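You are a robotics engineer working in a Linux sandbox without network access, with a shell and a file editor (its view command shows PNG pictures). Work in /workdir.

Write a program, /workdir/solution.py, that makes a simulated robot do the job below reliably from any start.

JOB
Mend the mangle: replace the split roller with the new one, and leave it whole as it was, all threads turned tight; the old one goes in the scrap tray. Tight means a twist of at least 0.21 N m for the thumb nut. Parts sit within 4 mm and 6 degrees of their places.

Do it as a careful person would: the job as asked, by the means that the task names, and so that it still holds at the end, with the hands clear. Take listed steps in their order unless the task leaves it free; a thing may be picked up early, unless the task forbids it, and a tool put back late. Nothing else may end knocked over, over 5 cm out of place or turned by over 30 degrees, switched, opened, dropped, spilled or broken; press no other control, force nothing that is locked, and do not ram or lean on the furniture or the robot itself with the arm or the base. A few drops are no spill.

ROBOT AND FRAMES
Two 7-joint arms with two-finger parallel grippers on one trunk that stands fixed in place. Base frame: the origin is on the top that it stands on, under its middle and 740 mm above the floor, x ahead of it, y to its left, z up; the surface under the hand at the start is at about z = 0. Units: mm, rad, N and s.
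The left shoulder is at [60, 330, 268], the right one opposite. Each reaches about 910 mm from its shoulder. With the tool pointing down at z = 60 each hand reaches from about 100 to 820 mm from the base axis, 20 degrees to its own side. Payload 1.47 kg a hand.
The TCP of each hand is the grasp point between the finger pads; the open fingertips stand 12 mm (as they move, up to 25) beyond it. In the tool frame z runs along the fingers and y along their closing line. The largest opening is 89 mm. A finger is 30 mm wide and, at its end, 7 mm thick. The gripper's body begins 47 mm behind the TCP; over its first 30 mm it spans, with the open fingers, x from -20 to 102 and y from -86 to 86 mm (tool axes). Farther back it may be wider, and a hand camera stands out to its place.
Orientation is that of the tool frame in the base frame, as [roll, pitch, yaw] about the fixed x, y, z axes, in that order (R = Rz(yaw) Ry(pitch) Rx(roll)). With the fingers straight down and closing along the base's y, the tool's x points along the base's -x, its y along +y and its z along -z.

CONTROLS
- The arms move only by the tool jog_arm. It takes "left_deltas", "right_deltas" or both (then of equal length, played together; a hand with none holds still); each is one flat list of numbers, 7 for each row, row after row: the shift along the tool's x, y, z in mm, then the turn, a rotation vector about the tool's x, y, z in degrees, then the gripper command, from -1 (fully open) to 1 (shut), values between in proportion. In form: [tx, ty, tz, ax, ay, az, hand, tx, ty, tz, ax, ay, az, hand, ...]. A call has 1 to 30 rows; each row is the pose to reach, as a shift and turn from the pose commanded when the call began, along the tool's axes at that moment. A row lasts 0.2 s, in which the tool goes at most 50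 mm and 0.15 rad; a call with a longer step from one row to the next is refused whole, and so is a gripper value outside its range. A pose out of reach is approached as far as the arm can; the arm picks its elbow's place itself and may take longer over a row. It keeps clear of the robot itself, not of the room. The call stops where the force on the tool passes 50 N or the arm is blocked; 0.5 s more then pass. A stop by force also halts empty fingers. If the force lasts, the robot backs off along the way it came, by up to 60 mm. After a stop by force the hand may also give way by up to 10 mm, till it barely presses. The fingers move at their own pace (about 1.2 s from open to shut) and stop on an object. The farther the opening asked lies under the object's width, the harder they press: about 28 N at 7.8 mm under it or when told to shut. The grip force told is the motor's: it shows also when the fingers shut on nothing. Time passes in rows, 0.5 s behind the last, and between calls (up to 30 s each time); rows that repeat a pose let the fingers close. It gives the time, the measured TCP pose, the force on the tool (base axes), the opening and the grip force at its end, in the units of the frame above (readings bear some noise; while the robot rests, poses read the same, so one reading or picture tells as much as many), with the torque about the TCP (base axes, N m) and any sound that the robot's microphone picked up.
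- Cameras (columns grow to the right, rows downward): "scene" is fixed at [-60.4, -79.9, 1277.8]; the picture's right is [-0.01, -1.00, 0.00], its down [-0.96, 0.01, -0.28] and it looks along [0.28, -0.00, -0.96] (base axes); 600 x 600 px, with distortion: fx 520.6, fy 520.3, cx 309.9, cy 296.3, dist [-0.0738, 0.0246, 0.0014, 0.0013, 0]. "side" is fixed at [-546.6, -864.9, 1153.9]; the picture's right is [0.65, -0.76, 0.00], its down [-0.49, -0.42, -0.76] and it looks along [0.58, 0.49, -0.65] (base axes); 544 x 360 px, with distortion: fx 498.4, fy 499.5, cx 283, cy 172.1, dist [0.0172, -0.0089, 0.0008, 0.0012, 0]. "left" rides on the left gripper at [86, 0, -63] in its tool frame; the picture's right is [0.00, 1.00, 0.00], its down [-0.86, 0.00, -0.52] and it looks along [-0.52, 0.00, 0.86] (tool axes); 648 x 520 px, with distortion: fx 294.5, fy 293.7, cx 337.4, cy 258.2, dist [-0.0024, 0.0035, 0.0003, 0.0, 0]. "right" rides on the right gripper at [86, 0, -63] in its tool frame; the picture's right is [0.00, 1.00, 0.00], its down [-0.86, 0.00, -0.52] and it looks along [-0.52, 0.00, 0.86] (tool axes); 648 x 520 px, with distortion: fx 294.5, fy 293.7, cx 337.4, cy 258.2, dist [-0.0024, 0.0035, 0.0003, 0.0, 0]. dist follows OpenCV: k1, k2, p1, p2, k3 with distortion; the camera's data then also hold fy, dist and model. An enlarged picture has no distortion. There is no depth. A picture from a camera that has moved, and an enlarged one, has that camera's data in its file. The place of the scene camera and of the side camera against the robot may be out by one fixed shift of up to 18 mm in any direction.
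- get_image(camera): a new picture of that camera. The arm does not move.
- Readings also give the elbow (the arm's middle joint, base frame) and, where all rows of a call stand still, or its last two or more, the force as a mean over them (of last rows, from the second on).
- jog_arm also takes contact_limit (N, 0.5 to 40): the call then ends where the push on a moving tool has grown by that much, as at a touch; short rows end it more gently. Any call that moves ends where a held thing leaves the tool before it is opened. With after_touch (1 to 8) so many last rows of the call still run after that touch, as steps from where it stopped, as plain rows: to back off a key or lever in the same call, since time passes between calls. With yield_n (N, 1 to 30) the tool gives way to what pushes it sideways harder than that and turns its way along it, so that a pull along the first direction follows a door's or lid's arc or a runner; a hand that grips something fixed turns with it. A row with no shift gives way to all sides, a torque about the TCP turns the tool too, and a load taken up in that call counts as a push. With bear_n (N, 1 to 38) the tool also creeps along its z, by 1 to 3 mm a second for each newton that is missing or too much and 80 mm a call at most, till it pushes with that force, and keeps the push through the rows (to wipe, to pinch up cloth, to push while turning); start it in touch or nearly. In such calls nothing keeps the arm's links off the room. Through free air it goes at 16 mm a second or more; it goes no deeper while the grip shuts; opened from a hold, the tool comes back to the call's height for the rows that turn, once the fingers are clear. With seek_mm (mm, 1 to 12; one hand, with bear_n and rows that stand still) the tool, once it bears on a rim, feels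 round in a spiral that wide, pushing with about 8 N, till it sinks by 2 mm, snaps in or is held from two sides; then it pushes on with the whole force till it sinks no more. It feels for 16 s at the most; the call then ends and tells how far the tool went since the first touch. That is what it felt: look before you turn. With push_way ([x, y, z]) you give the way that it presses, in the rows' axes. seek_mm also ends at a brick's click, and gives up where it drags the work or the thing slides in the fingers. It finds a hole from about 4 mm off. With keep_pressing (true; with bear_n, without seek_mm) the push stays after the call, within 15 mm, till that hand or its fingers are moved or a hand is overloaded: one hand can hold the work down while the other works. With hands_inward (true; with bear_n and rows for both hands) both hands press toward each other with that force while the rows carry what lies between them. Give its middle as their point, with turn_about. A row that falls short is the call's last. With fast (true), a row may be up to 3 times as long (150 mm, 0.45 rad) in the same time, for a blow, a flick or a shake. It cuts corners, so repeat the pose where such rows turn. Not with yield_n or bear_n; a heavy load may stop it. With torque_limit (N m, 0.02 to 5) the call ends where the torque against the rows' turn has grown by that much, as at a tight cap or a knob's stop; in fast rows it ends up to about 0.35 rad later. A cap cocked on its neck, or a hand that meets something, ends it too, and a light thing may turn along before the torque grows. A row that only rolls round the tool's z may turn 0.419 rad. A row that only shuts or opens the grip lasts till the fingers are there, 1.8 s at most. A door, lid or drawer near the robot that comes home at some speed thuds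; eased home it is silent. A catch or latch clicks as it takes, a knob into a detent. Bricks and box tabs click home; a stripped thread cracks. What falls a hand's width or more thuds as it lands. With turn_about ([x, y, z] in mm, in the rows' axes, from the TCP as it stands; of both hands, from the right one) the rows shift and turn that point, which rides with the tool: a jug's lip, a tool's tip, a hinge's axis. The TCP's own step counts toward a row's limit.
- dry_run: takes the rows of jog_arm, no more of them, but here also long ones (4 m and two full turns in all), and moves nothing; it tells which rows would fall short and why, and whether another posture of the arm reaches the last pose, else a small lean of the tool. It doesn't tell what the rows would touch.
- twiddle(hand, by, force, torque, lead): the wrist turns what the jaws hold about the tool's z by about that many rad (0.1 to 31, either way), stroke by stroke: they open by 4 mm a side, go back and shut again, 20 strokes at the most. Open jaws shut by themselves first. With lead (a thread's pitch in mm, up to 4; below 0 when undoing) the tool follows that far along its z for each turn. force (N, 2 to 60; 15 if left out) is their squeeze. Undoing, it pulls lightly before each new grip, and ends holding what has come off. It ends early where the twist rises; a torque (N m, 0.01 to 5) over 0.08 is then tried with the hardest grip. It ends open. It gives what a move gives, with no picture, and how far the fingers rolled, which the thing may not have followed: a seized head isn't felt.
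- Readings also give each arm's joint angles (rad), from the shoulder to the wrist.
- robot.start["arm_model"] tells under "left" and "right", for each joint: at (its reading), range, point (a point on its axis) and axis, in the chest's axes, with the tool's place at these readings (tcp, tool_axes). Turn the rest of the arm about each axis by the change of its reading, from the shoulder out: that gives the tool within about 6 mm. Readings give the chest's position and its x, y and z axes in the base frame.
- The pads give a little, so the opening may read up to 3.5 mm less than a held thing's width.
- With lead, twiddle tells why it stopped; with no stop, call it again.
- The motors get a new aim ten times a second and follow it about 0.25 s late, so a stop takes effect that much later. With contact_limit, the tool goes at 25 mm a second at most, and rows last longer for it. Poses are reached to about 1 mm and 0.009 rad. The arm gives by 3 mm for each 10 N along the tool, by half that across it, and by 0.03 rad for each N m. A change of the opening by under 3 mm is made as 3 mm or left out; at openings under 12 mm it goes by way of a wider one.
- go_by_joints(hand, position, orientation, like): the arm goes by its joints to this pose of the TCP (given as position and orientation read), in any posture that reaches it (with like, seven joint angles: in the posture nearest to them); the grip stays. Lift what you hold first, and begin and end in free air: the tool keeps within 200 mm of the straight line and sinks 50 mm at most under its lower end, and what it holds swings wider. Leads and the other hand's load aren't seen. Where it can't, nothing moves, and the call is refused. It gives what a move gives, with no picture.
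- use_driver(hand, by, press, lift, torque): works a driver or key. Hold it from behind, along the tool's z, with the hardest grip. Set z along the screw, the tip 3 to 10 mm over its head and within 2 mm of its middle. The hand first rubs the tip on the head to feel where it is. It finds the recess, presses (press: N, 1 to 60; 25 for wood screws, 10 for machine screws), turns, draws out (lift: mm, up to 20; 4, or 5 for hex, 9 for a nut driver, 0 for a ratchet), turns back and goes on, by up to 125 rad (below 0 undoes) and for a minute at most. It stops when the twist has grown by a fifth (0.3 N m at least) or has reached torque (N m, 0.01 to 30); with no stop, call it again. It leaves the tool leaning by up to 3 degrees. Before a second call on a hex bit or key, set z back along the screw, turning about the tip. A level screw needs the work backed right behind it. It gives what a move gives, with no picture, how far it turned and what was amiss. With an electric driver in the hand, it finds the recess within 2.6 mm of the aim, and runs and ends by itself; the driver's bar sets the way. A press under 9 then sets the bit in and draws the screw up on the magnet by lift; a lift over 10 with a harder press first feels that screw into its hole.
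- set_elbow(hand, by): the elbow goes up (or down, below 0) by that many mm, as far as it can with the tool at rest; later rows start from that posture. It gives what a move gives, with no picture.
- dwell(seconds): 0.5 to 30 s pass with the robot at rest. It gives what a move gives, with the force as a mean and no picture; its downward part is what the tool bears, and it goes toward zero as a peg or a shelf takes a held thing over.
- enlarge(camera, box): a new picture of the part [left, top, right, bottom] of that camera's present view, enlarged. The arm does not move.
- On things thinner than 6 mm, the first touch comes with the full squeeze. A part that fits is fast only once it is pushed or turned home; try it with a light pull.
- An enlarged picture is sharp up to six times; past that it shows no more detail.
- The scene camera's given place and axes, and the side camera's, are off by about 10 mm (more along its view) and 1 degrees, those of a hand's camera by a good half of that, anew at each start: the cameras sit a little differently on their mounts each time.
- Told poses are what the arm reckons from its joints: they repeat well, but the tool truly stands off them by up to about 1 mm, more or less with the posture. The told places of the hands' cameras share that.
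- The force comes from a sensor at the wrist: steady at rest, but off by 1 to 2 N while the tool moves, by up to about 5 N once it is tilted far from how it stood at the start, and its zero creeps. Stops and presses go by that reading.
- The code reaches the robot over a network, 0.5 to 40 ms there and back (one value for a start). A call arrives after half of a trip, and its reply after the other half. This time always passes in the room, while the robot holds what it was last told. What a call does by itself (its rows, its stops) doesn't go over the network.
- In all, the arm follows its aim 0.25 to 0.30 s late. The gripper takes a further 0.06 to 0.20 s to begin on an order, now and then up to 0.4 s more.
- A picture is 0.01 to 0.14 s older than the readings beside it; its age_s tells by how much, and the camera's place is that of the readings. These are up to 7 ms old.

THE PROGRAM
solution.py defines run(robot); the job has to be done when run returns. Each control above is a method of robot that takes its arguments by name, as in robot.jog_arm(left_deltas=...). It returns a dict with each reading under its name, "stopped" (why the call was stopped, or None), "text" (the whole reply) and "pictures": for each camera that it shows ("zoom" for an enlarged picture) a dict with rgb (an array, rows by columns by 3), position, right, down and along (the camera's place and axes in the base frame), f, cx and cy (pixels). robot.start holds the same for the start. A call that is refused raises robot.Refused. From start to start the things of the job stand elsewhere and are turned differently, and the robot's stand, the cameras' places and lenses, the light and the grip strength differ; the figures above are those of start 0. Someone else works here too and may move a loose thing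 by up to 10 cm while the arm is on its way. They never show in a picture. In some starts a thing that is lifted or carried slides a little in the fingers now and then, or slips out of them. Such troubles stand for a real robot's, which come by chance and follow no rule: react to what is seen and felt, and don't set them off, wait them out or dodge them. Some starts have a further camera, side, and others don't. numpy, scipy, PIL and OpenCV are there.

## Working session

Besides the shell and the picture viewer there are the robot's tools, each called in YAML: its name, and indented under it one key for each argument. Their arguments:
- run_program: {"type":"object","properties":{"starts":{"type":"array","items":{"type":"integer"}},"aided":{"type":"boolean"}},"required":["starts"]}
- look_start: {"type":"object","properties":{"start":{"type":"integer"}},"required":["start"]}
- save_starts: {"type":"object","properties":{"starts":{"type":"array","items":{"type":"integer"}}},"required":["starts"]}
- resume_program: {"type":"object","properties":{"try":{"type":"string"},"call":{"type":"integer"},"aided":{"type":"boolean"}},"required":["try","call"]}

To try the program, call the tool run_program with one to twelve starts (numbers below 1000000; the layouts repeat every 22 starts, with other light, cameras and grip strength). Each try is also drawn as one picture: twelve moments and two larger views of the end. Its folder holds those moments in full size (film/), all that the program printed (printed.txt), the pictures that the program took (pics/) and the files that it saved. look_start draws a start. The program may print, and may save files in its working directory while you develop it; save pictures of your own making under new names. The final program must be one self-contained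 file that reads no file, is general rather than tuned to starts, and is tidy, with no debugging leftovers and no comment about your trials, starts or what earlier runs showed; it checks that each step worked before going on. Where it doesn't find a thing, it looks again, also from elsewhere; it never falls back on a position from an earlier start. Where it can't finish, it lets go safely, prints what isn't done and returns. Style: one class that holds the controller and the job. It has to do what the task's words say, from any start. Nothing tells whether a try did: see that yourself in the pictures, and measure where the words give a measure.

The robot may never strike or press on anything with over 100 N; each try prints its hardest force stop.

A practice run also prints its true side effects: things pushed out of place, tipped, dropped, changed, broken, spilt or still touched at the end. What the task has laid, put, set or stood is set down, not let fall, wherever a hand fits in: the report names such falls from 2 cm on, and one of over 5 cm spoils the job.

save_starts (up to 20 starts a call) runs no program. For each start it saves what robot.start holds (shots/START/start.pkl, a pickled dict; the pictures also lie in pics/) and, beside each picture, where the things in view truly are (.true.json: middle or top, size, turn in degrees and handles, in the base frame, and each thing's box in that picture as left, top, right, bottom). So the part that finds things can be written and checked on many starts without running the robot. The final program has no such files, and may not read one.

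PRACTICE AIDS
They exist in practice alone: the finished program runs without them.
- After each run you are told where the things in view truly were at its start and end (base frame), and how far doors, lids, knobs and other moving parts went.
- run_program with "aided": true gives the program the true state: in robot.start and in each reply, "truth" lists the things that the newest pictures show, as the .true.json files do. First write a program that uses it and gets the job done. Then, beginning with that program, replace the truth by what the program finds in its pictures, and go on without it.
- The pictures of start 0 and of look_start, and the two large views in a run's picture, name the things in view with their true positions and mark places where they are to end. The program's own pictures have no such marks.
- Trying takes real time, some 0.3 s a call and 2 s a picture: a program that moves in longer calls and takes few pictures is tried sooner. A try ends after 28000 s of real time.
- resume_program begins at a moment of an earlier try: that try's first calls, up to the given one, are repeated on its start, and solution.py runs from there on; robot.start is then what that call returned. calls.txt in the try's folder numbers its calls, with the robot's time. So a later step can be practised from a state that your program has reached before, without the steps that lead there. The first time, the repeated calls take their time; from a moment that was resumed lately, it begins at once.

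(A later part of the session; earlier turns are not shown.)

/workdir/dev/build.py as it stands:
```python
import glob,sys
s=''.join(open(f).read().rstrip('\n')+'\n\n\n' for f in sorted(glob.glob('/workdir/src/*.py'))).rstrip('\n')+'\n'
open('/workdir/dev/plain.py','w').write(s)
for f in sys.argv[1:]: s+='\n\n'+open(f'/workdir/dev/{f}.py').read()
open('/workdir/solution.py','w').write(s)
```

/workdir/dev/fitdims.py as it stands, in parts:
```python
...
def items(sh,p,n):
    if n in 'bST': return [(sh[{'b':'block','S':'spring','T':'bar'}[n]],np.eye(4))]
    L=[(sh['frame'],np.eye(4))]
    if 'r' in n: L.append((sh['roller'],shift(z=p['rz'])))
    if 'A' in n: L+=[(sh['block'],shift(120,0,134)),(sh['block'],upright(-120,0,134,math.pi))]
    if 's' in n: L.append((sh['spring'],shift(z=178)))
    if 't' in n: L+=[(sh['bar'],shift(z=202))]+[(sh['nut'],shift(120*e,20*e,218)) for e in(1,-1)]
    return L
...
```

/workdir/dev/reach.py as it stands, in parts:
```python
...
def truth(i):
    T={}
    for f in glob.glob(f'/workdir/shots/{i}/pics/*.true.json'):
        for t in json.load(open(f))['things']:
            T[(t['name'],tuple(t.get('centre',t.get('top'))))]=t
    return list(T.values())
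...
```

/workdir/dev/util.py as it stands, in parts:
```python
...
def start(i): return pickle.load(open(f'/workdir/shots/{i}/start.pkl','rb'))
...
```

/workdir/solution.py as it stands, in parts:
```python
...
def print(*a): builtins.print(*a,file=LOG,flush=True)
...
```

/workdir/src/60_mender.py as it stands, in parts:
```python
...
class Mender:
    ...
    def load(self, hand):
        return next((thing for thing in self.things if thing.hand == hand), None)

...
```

```bash
cd /workdir; sed -n 420,812p src/60_mender.py
```

```text
        views = [self.view(hand) for hand in HANDS]
        for hand in sorted(HANDS, key=lambda hand: -abs(self.tool(hand)[1, 3])):
            self.step_aside(hand)
        views += [self.look(hand) for hand in HANDS]
        self.seek(self.frame, views)
        for hand in HANDS[::-1] if self.frame.pose[1, 3] > 0 else HANDS:
            tried, good = [], 0
            while good < 3:
                view = self.look_at(moved(self.frame.pose, (0, 0, 150)), [hand], tried) if len(tried) < 7 else None
                if view is None:
                    raise RuntimeError(f"the {hand} camera can't be calibrated on the mangle")
                tried.append(view)
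                good += self.measure_mangle(view) is not None
            views += tried
        for view in views:
            view.pose = view.told @ self.mounts[view.hand]
        self.bare = self.bare_in(views)
        self.find(self.leaflet, views)
        self.seek(self.tray, views)
        self.seek(self.new, views)
        self.rest.pose = upright(*self.new.pose[:2, 3], 0, heading(self.new.pose))
        self.find(self.rest, views, 200)

    # ------------------------------------------------------------------------------ taking and putting

    def free_places(self, part, hand):
        """Poses in which a part can stand on the table with room round it, with their costs, the best first."""
        free = self.bare.astype(np.uint8)
        origin = self.grid[0, 0, :2]
        for thing in self.things:
            if thing.pose is not None and thing is not part and not thing.seated:
                corners = moved(thing.pose, list(itertools.product(*np.c_[thing.kind.boxes[:, 0].min(0), thing.kind.boxes[:, 1].max(0)])))
                outline = cv2.convexHull(np.rint((corners[:, :2] - origin) / 6).astype(np.int32))
                cv2.fillConvexPoly(free, outline, 0)
                cv2.polylines(free, [outline], True, 0, 13 if corners[:, 2].max() > 100 else 1)
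        room = cv2.distanceTransform(free, cv2.DIST_L2, 5) * 6
        spots = self.grid[::4, ::4][room[::4, ::4] > 45]
        spine = np.linspace(-120, 120, 7) if is_long(part.kind) else np.zeros(1)
        reach = np.linalg.norm(spots[:, :2] - self.arms[hand].shoulder[:2], axis=1)
        far = np.linalg.norm(spots[:, :2] - moved(self.frame.pose, part.seat[:3, 3])[:2], axis=1)
        base = far / 110 + np.maximum(reach - 540, 0) / 15 + np.maximum(260 - reach, 0) / 15
        places = []
        for yaw in heading(self.frame.pose) + np.arange(12) * 30 * DEG:
            cells = np.rint((spots[:, None, :2] + np.outer(spine, (math.cos(yaw), math.sin(yaw))) - origin) / 6).astype(int)
            cells = np.clip(cells, 0, np.array(room.shape[::-1]) - 1)
            costs = base + 2 * crowding(room[cells[..., 1], cells[..., 0]].min(1) - 30 - part.kind.width / 2, 45)
            for _ in range(4):
                if len(costs) and np.isfinite(costs.min()):
                    spot = spots[costs.argmin()]
                    places.append((upright(*spot[:2], part.kind.stand, yaw), costs.min()))
                    costs = np.where(np.linalg.norm(spots - spot, axis=1) < 90, np.inf, costs)
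        return places

    def endings(self, part, place, hand, grip, start):
        """Where a hand can put a part that it holds with a grip, as (cost, part's pose, height to hover at), best first."""
        kind = part.kind
        if place is None:
            ends = self.free_places(part, hand)
        else:
            seat = place.pose @ (part.seat if place is self.frame else TRAY_SEAT)
            ends = [(pose, 0.0) for pose in same_seats(kind, seat)]
        if not ends:
            return []
        hover = 60 if place is None else 130 if place is self.tray else hover_height(kind) - part.seat[2, 3]
        chains = [[raised(pose @ grip, by) for by in (0, 25, hover)] for pose, _ in ends]
        costs = self.handiness(hand, chains, kind.width + 12, part)
        found = [(cost + extra + travel_time(start, chain[-1]), pose, hover)
                 for cost, chain, (pose, extra) in zip(costs, chains, ends) if np.isfinite(cost)]
        return sorted(found, key=lambda ending: ending[0])

    def turning_cost(self, part, hand):
        """About the seconds that a hand loses in changing its grip while it turns a nut."""
        grip = grips_of(NUT, False)[0][0]
        chains = [[pose @ grip] for pose in same_seats(NUT, self.frame.pose @ part.seat)]
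        return 150 / (np.isfinite(self.handiness(hand, chains, NUT.width + 10, part)).sum() + 0.1)

    def takings(self, part, place):
        """The ways to take a part, best first. Those that can't bring it to the place in one go have to put it down."""
        kind, found = part.kind, []
        for tilted in (False, True):
            for hand in HANDS:
                options = [(index, pose, grip, cost + extra) for index, (grip, cost) in enumerate(grips_of(kind, tilted))
                           for pose, extra in same_poses(kind, part.pose, tilted)]
                lift = hover_height(kind) - part.seat[2, 3] if part.seated else 60
                chains = [[backed(pose @ grip, 80), backed(pose @ grip, 25), pose @ grip, raised(pose @ grip, lift)]
                          for _, pose, grip, _ in options]
                costs = self.handiness(hand, chains, kind.width + 12, part) + [option[3] for option in options]
                if kind is NUT and (part.seated or place is self.frame):
                    costs += self.turning_cost(part, hand)
                onward = {}
                for number in np.argsort(costs)[:24 if kind is NUT else 16]:
                    (index, pose, grip, _), chain = options[number], chains[number]
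                    if np.isfinite(costs[number]):
                        if index not in onward:
                            ends = self.endings(part, place, hand, grip, chain[-1])
                            onward[index] = (ends[0][0], True) if ends else (40, False)
                        cost = costs[number] + self.start_cost(hand, chain[0]) + onward[index][0]
                        found.append(Record(cost=cost, hand=hand, grip=inverse(part.pose) @ pose @ grip, held=inverse(grip),
                                            chain=chain, lift=lift, direct=onward[index][1]))
            if any(taking.direct and taking.cost < 40 for taking in found):
                break
        return sorted(found, key=lambda taking: taking.cost)

    def approach(self, part, place):
        """Bring a hand over a part and look at it. Gives the way to take it, and the tool's pose for that."""
        for _ in range(4):
            for taking in self.takings(part, place)[:6]:
                hand, chain = taking.hand, taking.chain
                self.openings[hand] = part.kind.width + 12
                peeks = [chain[0] @ shift(x=60 - part.kind.along)] * (is_long(part.kind) and not part.seated)
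                if any(self.go(hand, start, chain, part) for start in (*peeks, chain[0])):
                    break
            else:
                raise RuntimeError(f"no hand gets to the {part.name}")
            planned, seen = part.pose, self.measure(part, self.look(hand))
            if seen is not None and gap(planned, seen)[0] < 15 and gap(planned, seen)[1] < 0.2:
                tool = seen @ taking.grip
                if self.in_reach(hand, self.rows_to(hand, [backed(tool, 30), tool, raised(tool, taking.lift)])):
                    return taking, tool
                self.shunned.append((hand, chain[0]))
        raise RuntimeError(f"the {part.name} isn't where a hand can take it")

    def take(self, part, place):
        """Grip a part and lift it clear. Tells whether it can go to the place with that grip."""
        taking, tool = self.approach(part, place)
        hand, kind = taking.hand, part.kind
        over = backed(tool, kind.depth + 14 + kind.boxes[:, 1, 2].max() - kind.pinch)
        self.drive(hand, [*straight(self.tool(hand), backed(tool, 70)), *straight(backed(tool, 70), over)])
        self.settle(hand, over, 1.2)
        if self.drive(hand, straight(over, tool, 5), contact_limit=5):
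            raise RuntimeError(f"the fingers met something on their way to the {part.name}")
        self.settle(hand, tool, 0.7)
        free = self.force(hand)
        self.grip(hand, 0)
        if not -4.5 < self.reply[hand + "_width"] - kind.width < 2.5:
            raise RuntimeError(f"the fingers missed the {part.name}")
        part.hand, part.held = hand, taking.held
        if part.seated:
            self.give_way(hand, free)
            if kind is NUT:
                self.unscrew(part, free)
            self.draw_out(part, free)
        else:
            self.drive(hand, straight(self.tool(hand), raised(self.tool(hand), taking.lift), 20))
        return taking.direct

    def draw_out(self, part, free):
        """Lift a part out of the mangle, gently while it is guided."""
        hand, kind = part.hand, part.kind
        part.seated = False
        part.pose = self.tool(hand) @ part.held
        for _ in range(4):
            clear = raised(self.tool(hand), kind.entry + 3 - part.pose[2, 3])
            if not self.drive(hand, straight(self.tool(hand), clear, 5), contact_limit=kind.weight + 8):
                self.drive(hand, straight(clear, raised(clear, hover_height(kind) - kind.entry), 25))
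                return
            push = (self.force(hand) - free) * (1, 1, 0)
            self.drive(hand, [shift(*0.17 * push - UP) @ self.tool(hand)])
        raise RuntimeError(f"the {part.name} sticks in the mangle")

    def carry(self, part, place):
        """Bring a held part near its place and look at both. Gives the part's pose there, as the picture shows it."""
        hand = part.hand
        for _ in range(4):
            grip = inverse(part.held)
            for _, end, hover in self.endings(part, place, hand, grip, self.tool(hand))[:8]:
                chain = [raised(end @ grip, hover), end @ grip]
                peeks = [shift(*chain[0][:3, :2] @ (35, side * 75) * (1, 1, 0)) @ chain[0] for side in (1, -1)]
                peeks = sorted(peeks, key=lambda pose: travel_time(self.tool(hand), pose)) if place and is_long(part.kind) else chain[:1]
                if any(self.go(hand, start, chain, part) for start in peeks):
                    break
            else:
                raise RuntimeError(f"the {hand} hand finds no way with the {part.name}")
            view = self.look(hand)
            self.measure_load(part, view)
            if place is not None:
                planned, seen = place.pose, self.measure_beside(place, view)
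                self.measure_load(part, view)
                if seen is None or gap(planned, seen)[0] > 15 or gap(planned, seen)[1] > 0.1:
                    continue
                end = seen @ inverse(planned) @ end
            if gap(grip, inverse(part.held))[1] < 0.1:
                return end, hover
        raise RuntimeError(f"the {part.name} can't be aimed at its place")

    def measure_beside(self, place, view):
        """Where a view past a held part shows the mangle or the tray, or None; then it is looked for once more."""
        seen = self.measure_mangle(view) if place is self.frame else place.pose if self.find(place, [view], 150) else None
        if seen is None:
            view = self.look_at(place.pose[:3, 3], [view.hand], [view], 400)
            if view is None or not self.find(place, [view], 260):
                raise RuntimeError(f"the {place.name} isn't to be seen")
        return seen

    def let_go(self, part):
        """Open the fingers and draw them back."""
        hand, part.hand = part.hand, None
        self.grip(hand, part.kind.width + 12)
        tool = self.tool(hand)
        self.drive(hand, [backed(tool, 12), *straight(backed(tool, 12), backed(tool, 80), 35), backed(tool, 80)])
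        return hand

    def set_down(self, part, place):
        """Set a held part down on the table or in the tray."""
        hand = part.hand
        end, hover = self.carry(part, place)
        goal = end @ inverse(part.held)
        low = raised(goal, 36 if place else 14)
        self.drive(hand, [*straight(self.tool(hand), raised(goal, hover)), *straight(raised(goal, hover), low, 30)])
        self.settle(hand, low, 1.0)
        height = self.lower(hand, goal, 6)
        if height is None or height > 3.5:
            self.drive(hand, straight(self.tool(hand), raised(goal, hover), 25))
            self.bare &= np.linalg.norm(self.grid - end[:3, 3] * (1, 1, 0), axis=2) > (0 if place else 40)
            raise RuntimeError(f"the {part.name} found no even ground")
        self.let_go(part)
        part.pose = upright(*part.pose[:2, 3], end[2, 3], heading(part.pose))
        if place is self.tray:
            view = self.look(hand)
            if self.measure(part, view) is not None and (np.abs(moved(inverse(place.pose), part.pose[:3, 3])) > (22, 34, 34)).any():
                raise RuntimeError(f"the {part.name} doesn't lie in the tray")

    def refit(self, part):
        """Put a held part into its seat in the mangle, and look whether it sits."""
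        hand, kind = part.hand, part.kind
        for _ in range(3):
            end, hover = self.carry(part, self.frame)
            proud = THREAD_LENGTH * (kind is NUT)
            goal = raised(end @ inverse(part.held), proud)
            above = raised(goal, hover - proud)
            self.drive(hand, [*straight(self.tool(hand), above), above])
            if self.feel_in(part, goal, kind.entry - proud - part.seat[2, 3]):
                break
            self.draw_out(part, self.force(hand))
        else:
            raise RuntimeError(f"the {part.name} won't go into its seat")
        part.seated = part.refitted = True
        if kind is NUT:
            self.screw_on(part)
        self.let_go(part)
        self.put_mangle(self.frame.pose)
        self.check_seat(part, self.look(hand))

    def feel_in(self, part, goal, depth):
        """Lower a part into a seat of some depth. Where it catches, follow the push, or else try round about."""
        hand, kind = part.hand, part.kind
        self.drive(hand, straight(self.tool(hand), raised(goal, depth + 3), 20))
        self.settle(hand, raised(goal, depth + 3), 0.4 * kind.play)
        free, aim = self.force(hand), goal
        rings = ((1.3 * kind.play * ring, 2 * math.pi * (index + ring / 2) / count)
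                 for ring, count in ((1, 6), (2, 10)) for index in range(count))
        for _ in range(14):
            height = self.lower(hand, aim)
            if height is None:
                height = self.lower(hand, aim, 4.5)
            if height is None or height < 1.6:
                return height is not None
            push = (self.force(hand) - free) * (1, 1, 0)
            if np.linalg.norm(push) > 1.3:
                aim = shift(*(self.tool(hand)[:3, 3] - aim[:3, 3]) * (1, 1, 0) + push * (0.17 + 0.2 / np.linalg.norm(push))) @ aim
            elif height > depth - 3:
                radius, angle = next(rings)
                aim = shift(radius * math.cos(angle), radius * math.sin(angle)) @ goal
            else:
                return False
            self.drive(hand, [raised(self.tool(hand), 1.5)])
            self.settle(hand, raised(aim, height + 1.5), 0.4 * kind.play)
        return False

    def check_seat(self, part, view):
        seat = self.measure(part, view)
        if seat is not None:
            fit = fit_pose([view], part.kind.form, seat, [2, 2, 3, 0.02, 0.02, 0.02], seat, self.shapes_but(part)[1])
            distance, angle = gap(seat, fit.pose)
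            if fit.share > 0.6 and (distance > 3.6 or angle > 5 * DEG):
                raise RuntimeError(f"the {part.name} doesn't sit in its place")

    # ---------------------------------------------------------------------------------------- nuts

    def swing(self, part):
        """How far the hand that holds a nut can roll either way from where it is."""
        hand, arm, limits = part.hand, self.arms[part.hand], []
        for way in (-1, 1):
            rolls = way * 0.2 * np.arange(1, 30)
            angles, reached = follow(arm, self.angles(hand), [[self.tool(hand) @ turn(z=roll) for roll in rolls]])
            at_hand, at_arm = self.clearance(hand, angles, NUT.width + 10, part)
            count = int(np.cumprod(reached & (at_hand > 0) & (at_arm > 0)).sum())
            while count and not self.in_reach(hand, [[0, 0, 0, 0, 0, roll, NUT.width + 10] for roll in rolls[:count]]):
                count = max(0, count - 2)
            limits.append(rolls[count - 1] if count else 0.0)
        if limits[1] - limits[0] < 0.7:
            raise RuntimeError(f"the {hand} hand has no room to turn the {part.name}")
        excess = max(0.0, limits[1] - limits[0] - 5.8)
        return limits[0] * (1 - excess / (excess + 5.8)), limits[1] * (1 - excess / (excess + 5.8))

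    def stroke(self, hand, back, forth, sink=0.0, **limit):
        """Let go of a nut and roll back, if back isn't 0; then grip it and roll forth, sinking along its thread."""
        def shares(roll):
            count = math.ceil(abs(roll) / 0.417)
            return np.arange(1, count + 1) / max(count, 1)

        rows = [[0, 0, 0, 0, 0, back * share, NUT.width + 10] for share in (0, *shares(back))] if back else []
        rows += [[0, 0, sink * share, 0, 0, back + forth * share, 0] for share in (0, *shares(forth))]
        return self.jog(hand, rows, **limit)

    def unscrew(self, part, free):
        """Turn a gripped nut off its thread."""
        hand = part.hand
        low, high = self.swing(part)
        roll = min(high, math.pi / 2) if high > min(-low, 1.0) else max(low, -math.pi / 2)
        self.stroke(hand, roll, 0)
        self.give_way(hand, free)
        turns = 0.0
        while turns < THREAD_LENGTH / THREAD_PITCH + 3:
            angle = min(high - low, 2 * math.pi * max(0.4, THREAD_LENGTH / THREAD_PITCH + 0.2 - turns))
            self.stroke(hand, high - roll, -angle, -angle / (2 * math.pi) * THREAD_PITCH * (turns < THREAD_LENGTH / THREAD_PITCH))
            roll, turns = high - angle, turns + angle / (2 * math.pi)
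            if turns > THREAD_LENGTH / THREAD_PITCH:
                height = self.tool(hand)[2, 3]
                if not self.jog(hand, [[0, 0, -by, 0, 0, 0, 0] for by in (1, 2, 3, 4)], contact_limit=5):
                    return
                self.jog(hand, [[0, 0, self.tool(hand)[2, 3] - height + 1, 0, 0, 0, 0]])
        raise RuntimeError(f"the {part.name} won't come off its thread")

    def screw_on(self, part):
        """Turn a nut that stands on the start of its thread down, and tighten it."""
        hand = part.hand
        low, high = self.swing(part)
        start, slack = self.tool(hand), self.reply[hand + "_ft_torque"][2]
        back, angle, turns = 0.0, high, 0.0
        while not self.stroke(hand, back, angle, angle / (2 * math.pi) * THREAD_PITCH * (turns < THREAD_LENGTH / THREAD_PITCH),
                              torque_limit=0.1):
            turns += angle / (2 * math.pi)
            back, angle = low - high, high - low
            if turns > THREAD_LENGTH / THREAD_PITCH + 4:
                raise RuntimeError(f"the {part.name} turns without coming tight")
        for _ in range(6):
            twist = abs(self.reply[hand + "_ft_torque"][2] - slack)
            if twist > TIGHT_TWIST - 0.025:
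                return
            if self.reply[hand + "_width"] > NUT.width + 2 or not self.in_reach(hand, [[0, 0, 0, 0, 0, 0.5, 0]]):
                self.stroke(hand, -0.6, 0)
            else:
                self.jog(hand, [[0, 0, 0, 0, 0, roll, 0] for roll in 0.04 * np.arange(1, 13)], torque_limit=max(0.02, TIGHT_TWIST - twist))
        raise RuntimeError(f"the {part.name} isn't tight")

    # ----------------------------------------------------------------------------------------- job

    def back_off(self, part):
        """After a step that failed: leave a seated part where it is, and lift an empty hand clear."""
        if part.hand and part.seated:
            self.let_go(part)
        for hand in HANDS:
            if hand not in self.waiting and not self.load(hand):
                self.grip(hand, max(self.openings[hand], part.kind.width + 12))
                self.drive(hand, straight(self.tool(hand), backed(self.tool(hand), 50), 25))

    def bring(self, part, place):
        """Bring a part into the mangle, into the tray or, with no place, onto the table."""
        for _ in range(7):
            try:
                direct = part.hand is None and self.take(part, place)
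                if direct and place is self.frame:
                    self.refit(part)
                else:
                    self.set_down(part, place if direct else None)
                if direct or place is None:
                    return
            except RuntimeError as snag:
                print(f"Trying again: {snag}.")
                self.back_off(part)
        raise RuntimeError(f"the {part.name} couldn't be brought to its place")

    def mend(self):
        steps = [(part, None, "take off the " + part.name) for part in self.stack]
        steps += [(self.old, self.tray, "scrap the split roller"), (self.new, self.frame, "put in the new roller")]
        steps += [(part, self.frame, "put back the " + part.name) for part in self.stack[::-1]]
        try:
            self.survey()
            while steps:
                self.bring(*steps[0][:2])
                print(f"Done: {steps.pop(0)[2]}.")
        except (RuntimeError, self.robot.Refused) as snag:
            print(f"Stopped: {snag}. Not done: {', '.join(step[2] for step in steps)}.")
        self.finish()

    def finish(self):
        for hand in HANDS:
            self.step_aside(hand)


def run(robot):
    Mender(robot).mend()
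```

```bash
cd /workdir; cat dev/reach.py | head -40; cat dev/util.py dev/mont.py; cat dev/models0.py; cat shots/0/pics/000_scene.true.json | head -80; ls runs runs/*
```

```text
import pickle, json, glob, numpy as np
def truth(i):
    T={}
    for f in glob.glob(f'/workdir/shots/{i}/pics/*.true.json'):
        for t in json.load(open(f))['things']:
            T[(t['name'],tuple(t.get('centre',t.get('top'))))]=t
    return list(T.values())
if __name__=='__main__':
  for i in range(22):
    T=truth(i); s=''
    for n in ('thumb nut','mangle frame','new roller','scrap'):
        for t in T:
            if t['name']==n:
                c=t.get('centre',t.get('top')); s+=' %s L%3d R%3d P%3d |'%(n[-5:],np.hypot(c[0]-60,c[1]-330),np.hypot(c[0]-60,c[1]+330),np.hypot(c[0],c[1]))
    print('%2d'%i,s, [(t['name'][-6:],t['centre'][:2],t['yaw'],t['tilt'],t['foot_top_z']) for t in T if t['name'] in('new roller',) and t['centre'][2]!=34])
import pickle, json, glob, numpy as np, cv2
def start(i): return pickle.load(open(f'/workdir/shots/{i}/start.pkl','rb'))
def loadpic(path):
    d=json.load(open(path.replace('.png','.json')))
    d={k:(np.array(v,float) if isinstance(v,list) else v) for k,v in d.items()}
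    d['rgb']=cv2.imread(path)[:,:,::-1].copy(); return d
def proj(p,X):
    R=np.array([p['right'],p['down'],p['along']]); Y=(np.atleast_2d(X)-p['position'])@R.T
    K=np.array([[p['f'],0,p['cx']],[0,p.get('fy',p['f']),p['cy']],[0,0,1]])
    return cv2.projectPoints(Y.astype(float),np.zeros(3),np.zeros(3),K,np.array(p.get('dist',np.zeros(5)),float))[0][:,0]
import sys, cv2, numpy as np
out=sys.argv[1]; cols=int(sys.argv[2]); h=int(sys.argv[3]); fs=sys.argv[4:]
ims=[]
for f in fs:
    im=cv2.imread(f); s=h/im.shape[0]; im=cv2.resize(im,None,fx=s,fy=s,interpolation=cv2.INTER_AREA if s<1 else cv2.INTER_CUBIC)
    cv2.putText(im,'/'.join(f.split('/')[-3:]).replace('pics/','')[-30:],(3,14),0,0.45,(0,255,255),1); ims.append(im)
w=max(i.shape[1] for i in ims); ims=[np.pad(i,((0,h-i.shape[0]),(0,w-i.shape[1]),(0,0))) for i in ims]
while len(ims)%cols: ims.append(np.zeros_like(ims[0]))
cv2.imwrite(out,np.vstack([np.hstack(ims[i:i+cols]) for i in range(0,len(ims),cols)]))
import sys; sys.path.insert(0,'/workdir/dev')
for f in ('00_head','10_solids','30_vision'): exec(open(f'/workdir/src/{f}.py').read())
from util import loadpic, start
np.set_printoptions(precision=2,suppress=True,linewidth=200)
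P0=dict(bz=10,pi=111,po=129,fw=60,nw=32,nz=120,sl=6,cv=3,cu=2,cz=4,co=2,rl=100,cr=15,cl=109,ar=5,rz=128.6,
        ei=101,bw=18,hr=4.5,nh=223,nc=8,nb=3.2,ww=5.5,wl=9.5,fi=13.5,fo=15.5,fz=152,wz=178,iz=178,iw=15,tw=45,tz=40,tt=56,
        sw=5,sh=14,cx=8,cb=186,s2=85,s3=45,lt=2.5)
def frame(p):
    p=Record(**p); S=[box((-140,140),(-70,70),(0,p.bz))]
    for e in (1,-1):
        xs=(e*p.pi,e*p.po)
        S.append(solid([(x,s*y,z) for x in xs for s in(1,-1) for y,z in((p.fw,p.bz),(p.nw+(p.fw-p.nw)*(p.nz-79)/(p.nz-p.bz),79))]))
        for s in (1,-1):
            S.append(solid([(x,s*y,z) for x in xs for y,z in((p.sl,79),(p.nw+(p.fw-p.nw)*(p.nz-79)/(p.nz-p.bz),79),(p.nw,p.nz),(p.sl,p.nz))]))
            S.append(solid([(x,s*y,z) for x in xs for y in(p.sl,p.nw) for z in(p.nz,202-p.cz)]+[(x,s*y,202) for x in(e*(p.pi+p.cu),e*(p.po-p.cu)) for y in(p.sl+p.cv,p.nw-p.co)]))
        S.append(rod(3,(202,234),at=(120*e,20*e),sides=16))
    S.append(solid([(x,y,z) for x in(-p.pi,p.pi) for y,z in((-p.tw,p.tz),(p.tw,p.tz),(0,p.tt))]))
    S.append(rod(22,(-p.rl,p.rl),axis=0,at=(0,85)))
    return shape(S,5)
def roller(p):
    p=Record(**p); return shape([rod(22,(-p.rl,p.rl),axis=0),rod(p.cr,(-p.cl,p.cl),axis=0),rod(p.ar,(-136,136),axis=0,sides=16)],4)
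def bar(p):
    p=Record(**p); return shape([box((-p.ei,p.ei),(-p.bw,p.bw),(0,16))]+[box((e*p.ei,e*139),(-33,33),(0,16)) for e in(1,-1)],3,bores=[(120*e,20*e,16,p.hr,1) for e in(1,-1)])
def nut(p):
    p=Record(**p); return shape([rod(15,(p.nh-218,17)),rod(p.nc,(0,p.nh-218))],2,bores=[(0,0,17,p.nb,1)])
def block(p):
    p=Record(**p); return shape([box((-p.wl,p.wl),(-p.ww,p.ww),(0,p.wz-134)),box((-p.fi,-p.wl),(-p.iw,p.iw),(p.fz-134,p.iz-134)),box((p.wl,p.fo),(-15,15),(p.fz-134,52))],1.5)
def draw(view,items,scale=2,crop=None):
    im=cv2.resize(view.rgb,None,fx=scale,fy=scale,interpolation=cv2.INTER_CUBIC)
    for i,(f,T) in enumerate(items):
        e=visible_edges(view,f,T,items[:i]+items[i+1:])
        for q,o in zip(e.pixels,e.outline): cv2.circle(im,tuple(int(v) for v in np.rint(((q+0.5)*scale-0.5)*16)),14,(255,0,0) if o else (255,0,255),-1,cv2.LINE_AA,4)
    if crop: im=im[int(crop[1]*scale):int(crop[3]*scale),int(crop[0]*scale):int(crop[2]*scale)]
    return im
def sheet(ims,cols,path='/workdir/pics/m.png'):
    h=max(i.shape[0] for i in ims); w=max(i.shape[1] for i in ims); ims=[np.pad(i,((0,h-i.shape[0]),(0,w-i.shape[1]),(0,0))) for i in ims]
    while len(ims)%cols: ims.append(ims[0]*0)
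    cv2.imwrite(path,np.vstack([np.hstack(ims[i:i+cols]) for i in range(0,len(ims),cols)])[:,:,::-1])
def scene(p,names):
    L=[(frame(p),np.eye(4))]
    if 'r' in names: L.append((roller(p),shift(z=p['rz'])))
    if 'A' in names: L.append((block(p),shift(120,0,134)))
    if 'B' in names: L.append((block(p),upright(-120,0,134,math.pi)))
    if 't' in names: L.append((bar(p),shift(z=202)))
    if 'n' in names: L+= [(nut(p),shift(120*e,20*e,218)) for e in(1,-1)]
    return L
def merge(L):
    S=[]
    for f,T in L:
        for b in f.solids:
            n=b.planes[:,:3]@T[:3,:3].T
            S.append(Record(planes=np.c_[n,b.planes[:,3]-n@T[:3,3]],middle=moved(T,b.middle),radius=b.radius))
    return Record(solids=S,points=np.concatenate([moved(T,f.points) for f,T in L]),tangents=np.concatenate([f.tangents@T[:3,:3].T for f,T in L]),normals=np.concatenate([f.normals@T[:3,:3].T for f,T in L]),sharp=np.concatenate([f.sharp for f,T in L]))
def rectify(views,T,o,ex,ey,xr,yr,s=8,step=10):
    xs=np.arange(xr[0],xr[1],1/s); ys=np.arange(yr[1],yr[0],-1/s)
    G=moved(T,np.array(o)+xs[None,:,None]*np.array(ex)+ys[:,None,None]*np.array(ey)); out=np.zeros(G.shape[:2]+(3,),np.uint8)
    for v in views:
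        px=project(v,G)[0].astype(np.float32); ok=in_picture(v,G); out[ok]=cv2.remap(v.rgb,px,None,cv2.INTER_CUBIC)[ok]
    ov=out.copy()
    for x in range(int(math.ceil(xr[0]/step))*step,int(xr[1]),step): cv2.line(ov,(int((x-xr[0])*s),0),(int((x-xr[0])*s),out.shape[0]),(255,0,0),1); cv2.putText(out,str(x),(int((x-xr[0])*s)+2,12),0,0.45,(255,0,0))
    for y in range(int(math.ceil(yr[0]/step))*step,int(yr[1]),step): cv2.line(ov,(0,int((yr[1]-y)*s)),(out.shape[1],int((yr[1]-y)*s)),(255,0,0),1); cv2.putText(out,str(y),(2,int((yr[1]-y)*s)-2),0,0.45,(255,0,0))
    return cv2.addWeighted(out,0.65,ov,0.35,0)
{"time_s": 0.0, "things": [{"name": "mangle frame", "centre": [151.0, 39.0, 117.0], "size": [280.0, 140.0, 234.0], "yaw": -86.0, "tilt": 0, "foot_top_z": [0.0, 234.0], "box": [188, 331, 319, 399]}, {"name": "crank roller", "centre": [153.0, 9.0, 64.0], "size": [334.0, 44.0, 85.0], "yaw": -86.0, "tilt": 0, "foot_top_z": [22.0, 107.0], "box": [207, 350, 342, 373]}, {"name": "new roller", "centre": [300.0, -400.0, 34.0], "size": [272.0, 44.0, 44.0], "yaw": 0.0, "tilt": 0, "foot_top_z": [12.0, 56.0], "box": [426, 247, 451, 355]}, {"name": "bearing block", "centre": [143.0, 159.0, 160.0], "size": [29.0, 30.0, 52.0], "yaw": 94.0, "tilt": 0, "foot_top_z": [134.0, 186.0]}, {"name": "bearing block", "centre": [158.0, -80.0, 160.0], "size": [29.0, 30.0, 52.0], "yaw": -86.0, "tilt": 0, "foot_top_z": [134.0, 186.0]}, {"name": "leaf spring", "centre": [151.0, 39.0, 190.0], "size": [256.0, 15.0, 22.0], "yaw": -86.0, "tilt": 0, "foot_top_z": [178.0, 201.0]}, {"name": "top bar", "centre": [151.0, 39.0, 210.0], "size": [278.0, 66.0, 16.0], "yaw": -86.0, "tilt": 0, "foot_top_z": [202.0, 218.0], "box": [181, 327, 319, 371]}, {"name": "thumb nut", "centre": [122.0, 158.0, 227.0], "size": [30.0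, 30.0, 17.0], "yaw": -86.0, "tilt": 0, "foot_top_z": [218.0, 235.0], "box": [181, 355, 198, 370]}, {"name": "thumb nut", "centre": [179.0, -79.0, 227.0], "size": [30.0, 30.0, 17.0], "yaw": -86.0, "tilt": 0, "foot_top_z": [218.0, 235.0], "box": [300, 325, 315, 340]}, {"name": "split roller", "centre": [151.0, 39.0, 129.0], "size": [272.0, 44.0, 44.0], "yaw": -86.0, "tilt": 0, "foot_top_z": [107.0, 150.0], "box": [203, 354, 300, 371]}, {"name": "scrap", "top": [345.0, 371.0, 4.0], "size": [104.0, 304.0], "yaw": -96.0}]}runs:
003_start16
004_start16
005_start16
006_start16
007_start16
008_start16
009_start0
009_start1
009_start2
009_start7
010_start12
010_start16

runs/003_start16:
calls.txt
film
film.png
pics
printed.txt
solution.py

runs/004_start16:
calls.txt
film
film.png
pics
printed.txt
solution.py

runs/005_start16:
calls.txt
film
film.png
pics
printed.txt
solution.py

runs/006_start16:
calls.txt
film
film.png
pics
printed.txt
solution.py

runs/007_start16:
calls.txt
film
film.png
pics
printed.txt
solution.py

runs/008_start16:
calls.txt
film
film.png
pics
printed.txt
solution.py

runs/009_start0:
calls.txt
film
film.png
pics
printed.txt
solution.py

runs/009_start1:
calls.txt
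film
film.png
pics
printed.txt
solution.py

runs/009_start2:
calls.txt
film
film.png
pics
printed.txt
solution.py

runs/009_start7:
calls.txt
film
film.png
pics
printed.txt
solution.py

runs/010_start12:
calls.txt
film
film.png
log.txt
pics
printed.txt
solution.py

runs/010_start16:
calls.txt
film
film.png
kin.pkl
log.txt
pics
printed.txt
solution.py
```

View /workdir/start0/pics/000_side.png

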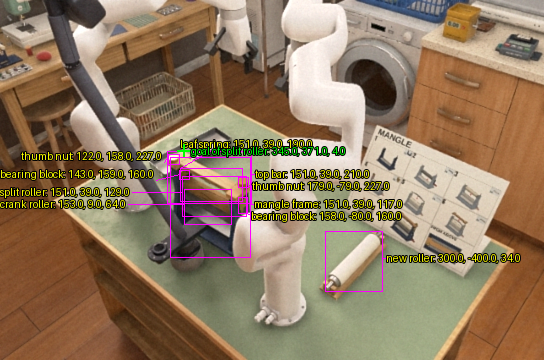

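```bash
cd /workdir; cat dev/base.py; head -c 2500 runs/010_start12/log.txt; echo; head -20 runs/010_start12/calls.txt; python3 -c "
import pickle
s=pickle.load(open('shots/0/start.pkl','rb'))
for k,v in s.items():
    if k=='pictures': print({c:{kk:(vv if kk!='rgb' else vv.shape) for kk,vv in p.items()} for c,p in v.items() if c=='left'})
    elif k=='text': pass
    else: print(k, str(v)[:200])
"
```

```text
import math, numpy as np, cv2
from scipy.spatial.transform import Rotation as Rot

def down(yaw):
    """Tool pointing down, its x axis at this heading (deg)."""
    a=math.radians(yaw); x=np.array([math.cos(a),math.sin(a),0]); z=np.array([0,0,-1.0])
    return np.column_stack([x,np.cross(z,x),z])

class B:
    def __init__(s,robot):
        s.r=robot; s.last=robot.start
        s.cmd={h:s.meas(h) for h in('left','right')}
        s.g={h:1-2*min(robot.start[h+'_width'],89)/89 for h in('left','right')}
        s.g={h:(-1 if v<-0.97 else v) for h,v in s.g.items()}
    def meas(s,h):
        return np.array(s.last[h+'_position'],float),Rot.from_euler('xyz',s.last[h+'_orientation']).as_matrix()
    def rows(s,h,p,R,g,step=40,ang=0.13,hold=0):
        p0,R0=s.cmd[h]
        d=R0.T@(np.array(p,float)-p0); rv=Rot.from_matrix(R0.T@R).as_rotvec()
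        n=max(1,math.ceil(np.linalg.norm(d)/step),math.ceil(np.linalg.norm(rv)/ang))
        rows=[[*(d*i/n),*np.degrees(rv*i/n),g] for i in range(1,n+1)]
        return rows+[rows[-1]]*hold
    def move(s,h,p=None,R=None,g=None,step=40,hold=0,**kw):
        p=s.cmd[h][0] if p is None else np.array(p,float); R=s.cmd[h][1] if R is None else R
        if g is not None: s.g[h]=g
        rows=s.rows(h,p,R,s.g[h],step,hold=hold)
        if len(rows)>30:
            p0,R0=s.cmd[h]; rv=Rot.from_matrix(R0.T@R).as_rotvec()
            s.move(h,(p0+p)/2,R0@Rot.from_rotvec(rv/2).as_matrix(),step=step,**kw)
            return s.move(h,p,R,step=step,hold=hold,**kw)
        s.last=s.r.jog_arm(**{h+'_deltas':[float(v) for r in rows for v in r]},**kw)
        pm,Rm=s.meas(h)
        if s.last['stopped'] or np.linalg.norm(pm-p)>3 or kw: 
            print('move',h,np.round(p,1),'->',brief(s.last,h)[:700])
            s.cmd[h]=(pm,Rm)
        else: s.cmd[h]=(p,R)
        return s.last
    def look(s,h,cam_pos,target,yaw):
        """camera of hand h at cam_pos looking at target; yaw: heading of picture's up."""
        al=np.array(target,float)-cam_pos; al/=np.linalg.norm(al)
        up=np.array([math.cos(math.radians(yaw)),math.sin(math.radians(yaw)),0]) if yaw is not None else np.array([0,0,1.])
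        dn=-(up-al*(up@al)); dn/=np.linalg.norm(dn); rt=np.cross(dn,al)
        C=np.column_stack([rt,dn,al]); Ct=np.array([[0,1,0],[-0.856,0,-0.517],[-0.517,0,0.856]]).T
        R=Rot.from_matrix(C@Ct.T).as_matrix()
        return s.move(h,np.array(cam_pos)-R@np.array([86,0,-63.]),R)
def brief(r,h):
    skip=('left' if h=='right' else 'right','chest',h+'_elbow',h+'_orient',h+'_joint',h+' joints allow','stops so')
    return ' | '.join(l for l in r['text'].split('\n') if not l.startswith(skip))
def tr(r,names):
    return [(t['name'],t.get('centre'),t['yaw'],t.get('tilt'),t.get('foot_top_z')) for t in r.get('truth',[]) if t['name'] in names]
def G(w): return 1-2*w/89
t: 4.4
left_position: [299.7, 399.7, 450.1]
left_orientation: [3.141, 0.0, -3.141]
left_force: [0.1, 0.0, -0.2]
left_ft_torque: [0.0, 0.02, 0.0]
left_width: 88.9
left_finger_force: 0.0
left_joint angles: [1.105, -0.981, -0.532, 1.904, -0.506, 2.087, -2.62]
left_elbow: [-14.1, 537.1, 469.0]
right_position: [311.9, -92.7, 245.3]
right_orientation: [-3.141, -0.002, 2.969]
right_force: [0.2, 0.4, 0.3]
right_ft_torque: [-0.06, 0.03, 0.0]
right_width: 44.1
right_finger_force: 0.1
right_joint angles: [1.121, -0.457, -0.319, 2.405, -0.148, 1.178, -2.079]
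right_elbow: [37.9, -413.9, 552.9]
right joints allow a turn about the tool's z of: [6.109, -1.92]
chest position: [-0.0, -0.1, 267.9]
chest axes: [[1.0, 0.0, 0.0], [0.0, 1.0, 0.0], [0.0, 0.0, 1.0]]
2.9 [0.208, -0.496, 0.471, 2.407, 0.236, 1.19, 2.585] t: 7.3 | right_position: [312.1, -93.2, 245.2] | right_force: [0.1, 0.6, 0.0] | right_ft_torque: [-0.09, 0.02, 0.0] | right_width: 39.9 | right_finger_force: 0.0
3.9 [1.119, -0.461, -0.318, 2.407, -0.155, 1.18, -2.084] t: 11.2 | right_position: [312.6, -94.1, 246.1] | right_force: [1.0, -4.3, 1.8] | right_mean force: [1.01, -4.06, 1.47] | right_ft_torque: [-0.27, 0.02, -0.02] | right_width: 30.0 | right_finger_force: 28.0
4.0 [0.197, -0.497, 0.48, 2.402, 0.241, 1.197, 2.576] t: 15.2 | right_position: [311.6, -93.0, 246.8] | right_force: [0.7, 0.5, 0.0] | right_ft_torque: [-0.06, 0.11, 0.0] | right_width: 39.9 | right_finger_force: 0.1
6.5 [0.195, -0.496, 0.482, 2.398, 0.239, 1.203, 2.583] t: 21.7 | right_position: [311.9, -93.2, 247.3] | right_force: [-0.1, 0.2, 0.2] | right_ft_torque: [-0.03, -0.01, 0.0] | right_width: 39.1 | right_finger_force: 0.0
6.5 [0.197, -0.501, 0.478, 2.4, 0.239, 1.203, 2.58] t: 28.2 | right_position: [311.8, -93.6, 248.5] | right_force: [0.1, 0.5, 0.1] | right_ft_torque: [-0.08, 0.04, 0.0] | right_width: 39.9 | right_finger_force: 0.0
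7.1 [0.201, -0.499, 0.476, 2.398, 0.239, 1.203, 2.58] t: 35.3 | right_position: [311.9, -93.1, 249.0] | right_force: [0.2, 0.3, 0.3] | right_ft_torque: [-0.04, 0.04, -0.01] | right_width: 39.5 | right_finger_force: 0.1
6.4 [0.202, -0.497, 0.473, 2.395, 0.237, 1.208, 2.581] t: 41.7 | right_position: [311.4, -93.1, 249.8] | right_force: [0.5, 0.5, 0.8] | right_ft_torque: [-0.07, 0.07, -0.01] | right_width: 39.9 | right_finger_force: 0.1
6.5 [0.204, -0.497, 0.469, 2.391, 0.237, 1.21, 2.58] t: 48.2 | right_position: [312.0, -93.2, 250.6] | right_force: [0.2, 0.4, 0.2] | right_ft_torque: [-0.05, 0.03, 0.0] | right
1 2.1 s jog_arm
2 3.5 s jog_arm
3 4.4 s jog_arm
4 7.3 s jog_arm
5 11.2 s jog_arm
6 15.2 s jog_arm
7 21.7 s jog_arm
8 28.2 s jog_arm
9 35.3 s jog_arm
10 41.7 s jog_arm
11 48.2 s jog_arm
12 54.9 s jog_arm
13 59.0 s jog_arm
14 60.4 s jog_arm
15 60.4 s get_image
16 61.1 s jog_arm
17 61.8 s jog_arm
18 65.2 s jog_arm
19 65.3 s get_image
20 68.4 s jog_arm
stopped None
t 0.0
left_position [374.1, 116.4, 457.1]
left_orientation [-3.14, 0.002, 3.14]
left_force [0.0, 0.0, 0.0]
left_ft_torque [0.0, 0.0, 0.0]
left_width 88.8
left_finger_force 0.1
left_joint angles [1.101, -0.269, -0.394, 1.628, -0.103, 1.759, -2.443]
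left_elbow [64.0, 367.0, 563.2]
right_position [359.9, -153.7, 451.4]
right_orientation [3.141, 0.0, 3.142]
right_force [0.0, 0.0, 0.0]
right_ft_torque [0.0, 0.0, 0.0]
right_width 88.8
right_finger_force 0.0
right_joint angles [1.148, -0.401, -0.433, 1.738, -0.168, 1.768, -2.429]
right_elbow [50.9, -403.0, 556.1]
chest position [0.0, 0.1, 268.0]
chest axes [[1.0, -0.0004, 0.0], [0.0004, 1.0, 0.0], [0.0, 0.0, 1.0]]
{'left': {'position': array([287.7, 117.7, 520.1]), 'right': array([ 2.e-03,  1.e+00, -9.e-04]), 'down': array([ 0.8555, -0.0013,  0.518 ]), 'along': array([ 0.518 , -0.0018, -0.8555]), 'f': 294.5, 'cx': 337.4, 'cy': 258.2, 'fy': 293.7, 'dist': array([-0.0024,  0.0035,  0.0003,  0.    ,  0.    ]), 'model': 'radial', 'age_s': 0.043, 'rgb': (520, 648, 3)}}
arm_model {'left': {'at': [1.10078, -0.26843, -0.39479, 1.62857, -0.10367, 1.75894, -2.44346], 'range': [[-3.05433, 3.05433], [-2.02458, 2.05949], [-3.05433, 3.05433], [-0.05236, 3.15905], [-3.05433, 3.05433], 
```

```bash
cd /workdir; python3 dev/build.py && python3 -c "
import time; t=time.time()
import sys; sys.path.insert(0,'dev')
import plain; print('ok',time.time()-t)
from reach import truth
for t in truth(1): print(t)
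print(set(t['name'] for i in range(22) for t in truth(i)))
"; python3 -m pyflakes dev/plain.py 2>&1 | head; cat dev/t4.py | head -60
```

```text
ok 1.2412934303283691
{'name': 'mangle frame', 'centre': [237.0, 245.0, 117.0], 'size': [280.0, 140.0, 234.0], 'yaw': -83.0, 'tilt': 0, 'foot_top_z': [0.0, 234.0], 'box': [9, -14, 317, 102]}
{'name': 'crank roller', 'centre': [241.0, 215.0, 64.0], 'size': [334.0, 44.0, 85.0], 'yaw': -83.0, 'tilt': 0, 'foot_top_z': [22.0, 107.0], 'box': [117, -1, 303, 61]}
{'name': 'new roller', 'centre': [273.0, -229.0, 30.0], 'size': [272.0, 44.0, 44.0], 'yaw': -72.0, 'tilt': 0, 'foot_top_z': [8.0, 52.0]}
{'name': 'bearing block', 'centre': [222.0, 364.0, 160.0], 'size': [29.0, 30.0, 52.0], 'yaw': 97.0, 'tilt': 0, 'foot_top_z': [134.0, 186.0]}
{'name': 'bearing block', 'centre': [253.0, 126.0, 160.0], 'size': [29.0, 30.0, 52.0], 'yaw': -83.0, 'tilt': 0, 'foot_top_z': [134.0, 186.0], 'box': [52, 43, 75, 50]}
{'name': 'leaf spring', 'centre': [237.0, 245.0, 190.0], 'size': [256.0, 15.0, 22.0], 'yaw': -83.0, 'tilt': 0, 'foot_top_z': [178.0, 201.0]}
{'name': 'top bar', 'centre': [237.0, 245.0, 210.0], 'size': [278.0, 66.0, 16.0], 'yaw': -83.0, 'tilt': 0, 'foot_top_z': [202.0, 218.0], 'box': [-4, -14, 301, 73]}
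{'name': 'thumb nut', 'centre': [201.0, 362.0, 227.0], 'size': [30.0, 30.0, 17.0], 'yaw': -83.0, 'tilt': 0, 'foot_top_z': [218.0, 235.0]}
{'name': 'thumb nut', 'centre': [273.0, 129.0, 227.0], 'size': [30.0, 30.0, 17.0], 'yaw': -83.0, 'tilt': 0, 'foot_top_z': [218.0, 235.0], 'box': [-3, 32, 26, 74]}
{'name': 'split roller', 'centre': [237.0, 245.0, 129.0], 'size': [272.0, 44.0, 44.0], 'yaw': -83.0, 'tilt': 0, 'foot_top_z': [107.0, 150.0], 'box': [75, -10, 300, 58]}
{'name': 'scrap', 'top': [370.0, 516.0, 4.0], 'size': [104.0, 304.0], 'yaw': -97.0}
{'scrap', 'mangle frame', 'leaf spring', 'thumb nut', 'new roller', 'mangle leaflet', 'scrap tray', 'crank roller', 'bearing block', 'split roller', 'top bar', 'roller rest'}
python3.13: No module named pyflakes
exec(open('/workdir/dev/models0.py').read())
from reach import truth
def classes(rgb):
    logs=np.log(cv2.GaussianBlur(rgb.astype(np.float32),(0,0),1.0)+6)
    tints=np.dstack([logs[...,0]-logs[...,1],logs[...,2]-logs[...,1],logs[...,1]])
    some=tints[::4,::4].reshape(-1,3); some=some[some[:,2]>np.percentile(some[:,2],20)]
    green=-some[:,0]-0.45*some[:,1]
    table=np.median(some[green>np.percentile(green,85)],axis=0)
    for _ in range(3): table=np.median(some[np.abs(some-table)[:,:2].max(1)<0.05],axis=0)
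    t=tints-table
    return t[...,0],t[...,1],t[...,2],table
S={}
for i in range(24):
    s=start(i); T=truth(i)
    for h in HANDS:
        v=view_of(s['pictures'][h]); r,b,l,t=classes(v.rgb)
        S.setdefault('table0',[]).append(t)
        for th in T:
            c=th.get('centre',th.get('top')); P=upright(*c,th['yaw']*DEG)
            L={'new roller':[('white',(x,0,0)) for x in(-50,0,50)],'scrap':[('tray',(0,y,10)) for y in(-100,0,100)],'top bar':[('wood',(x,0,0)) for x in(-50,0,50)],'mangle frame':[('blue',(x,y,-107)) for x in(-80,0,80) for y in (-60,60)]+[('blue',(x,y,-60)) for x in(-120,120) for y in (-35,35)],'thumb nut':[('brass',(0,0,0))]}.get(th['name'],[])
            for n,p in L:
                X=moved(P,np.array([p]))
                if n=='blue' and (moved(inverse(P),v.pose[:3,3])[1]*p[1]<0): continue
                if in_picture(v,X,5)[0]:
                    x,y=project(v,X)[0][0].astype(int); S.setdefault(n,[]).append((r[y,x],b[y,x],l[y,x]))
        for x in range(300,500,40):
            for y in (-100,0,100,200):
                X=np.array([[x+80,y,0.]])
                if i%22 not in(6,10,12,16) and in_picture(v,X,5)[0]:
                    a,c=project(v,X)[0][0].astype(int); S.setdefault('table',[]).append((r[c,a],b[c,a],l[c,a]))
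im=np.full((900,900,3),255,np.uint8)
for k,(n,v) in enumerate(S.items()):
    print(n,len(v)); print(np.percentile(v,[2,10,50,90,98],axis=0).T)
    col=dict(table=(0,160,0),blue=(0,0,255),tray=(90,90,90),white=(255,0,255),wood=(200,100,0),brass=(200,200,0)).get(n)
    if col:
        for r,b,l in v: cv2.circle(im,(int(450+r*700),int(450-b*600)),2,col,-1)
for t in np.arange(-.6,.7,.1): cv2.line(im,(int(450+t*700),445),(int(450+t*700),455),(0,0,0)); cv2.line(im,(445,int(450-t*600)),(455,int(450-t*600)),(0,0,0))
sheet([im],1)
```

```bash
cd /workdir; python3 dev/mont.py pics/m.png 4 400 shots/{0,1,6,12}/pics/000_scene.png shots/{0,1,6,12}/pics/000_right.png shots/{0,1,6,12}/pics/000_left.png
```

```text
(no output)
```

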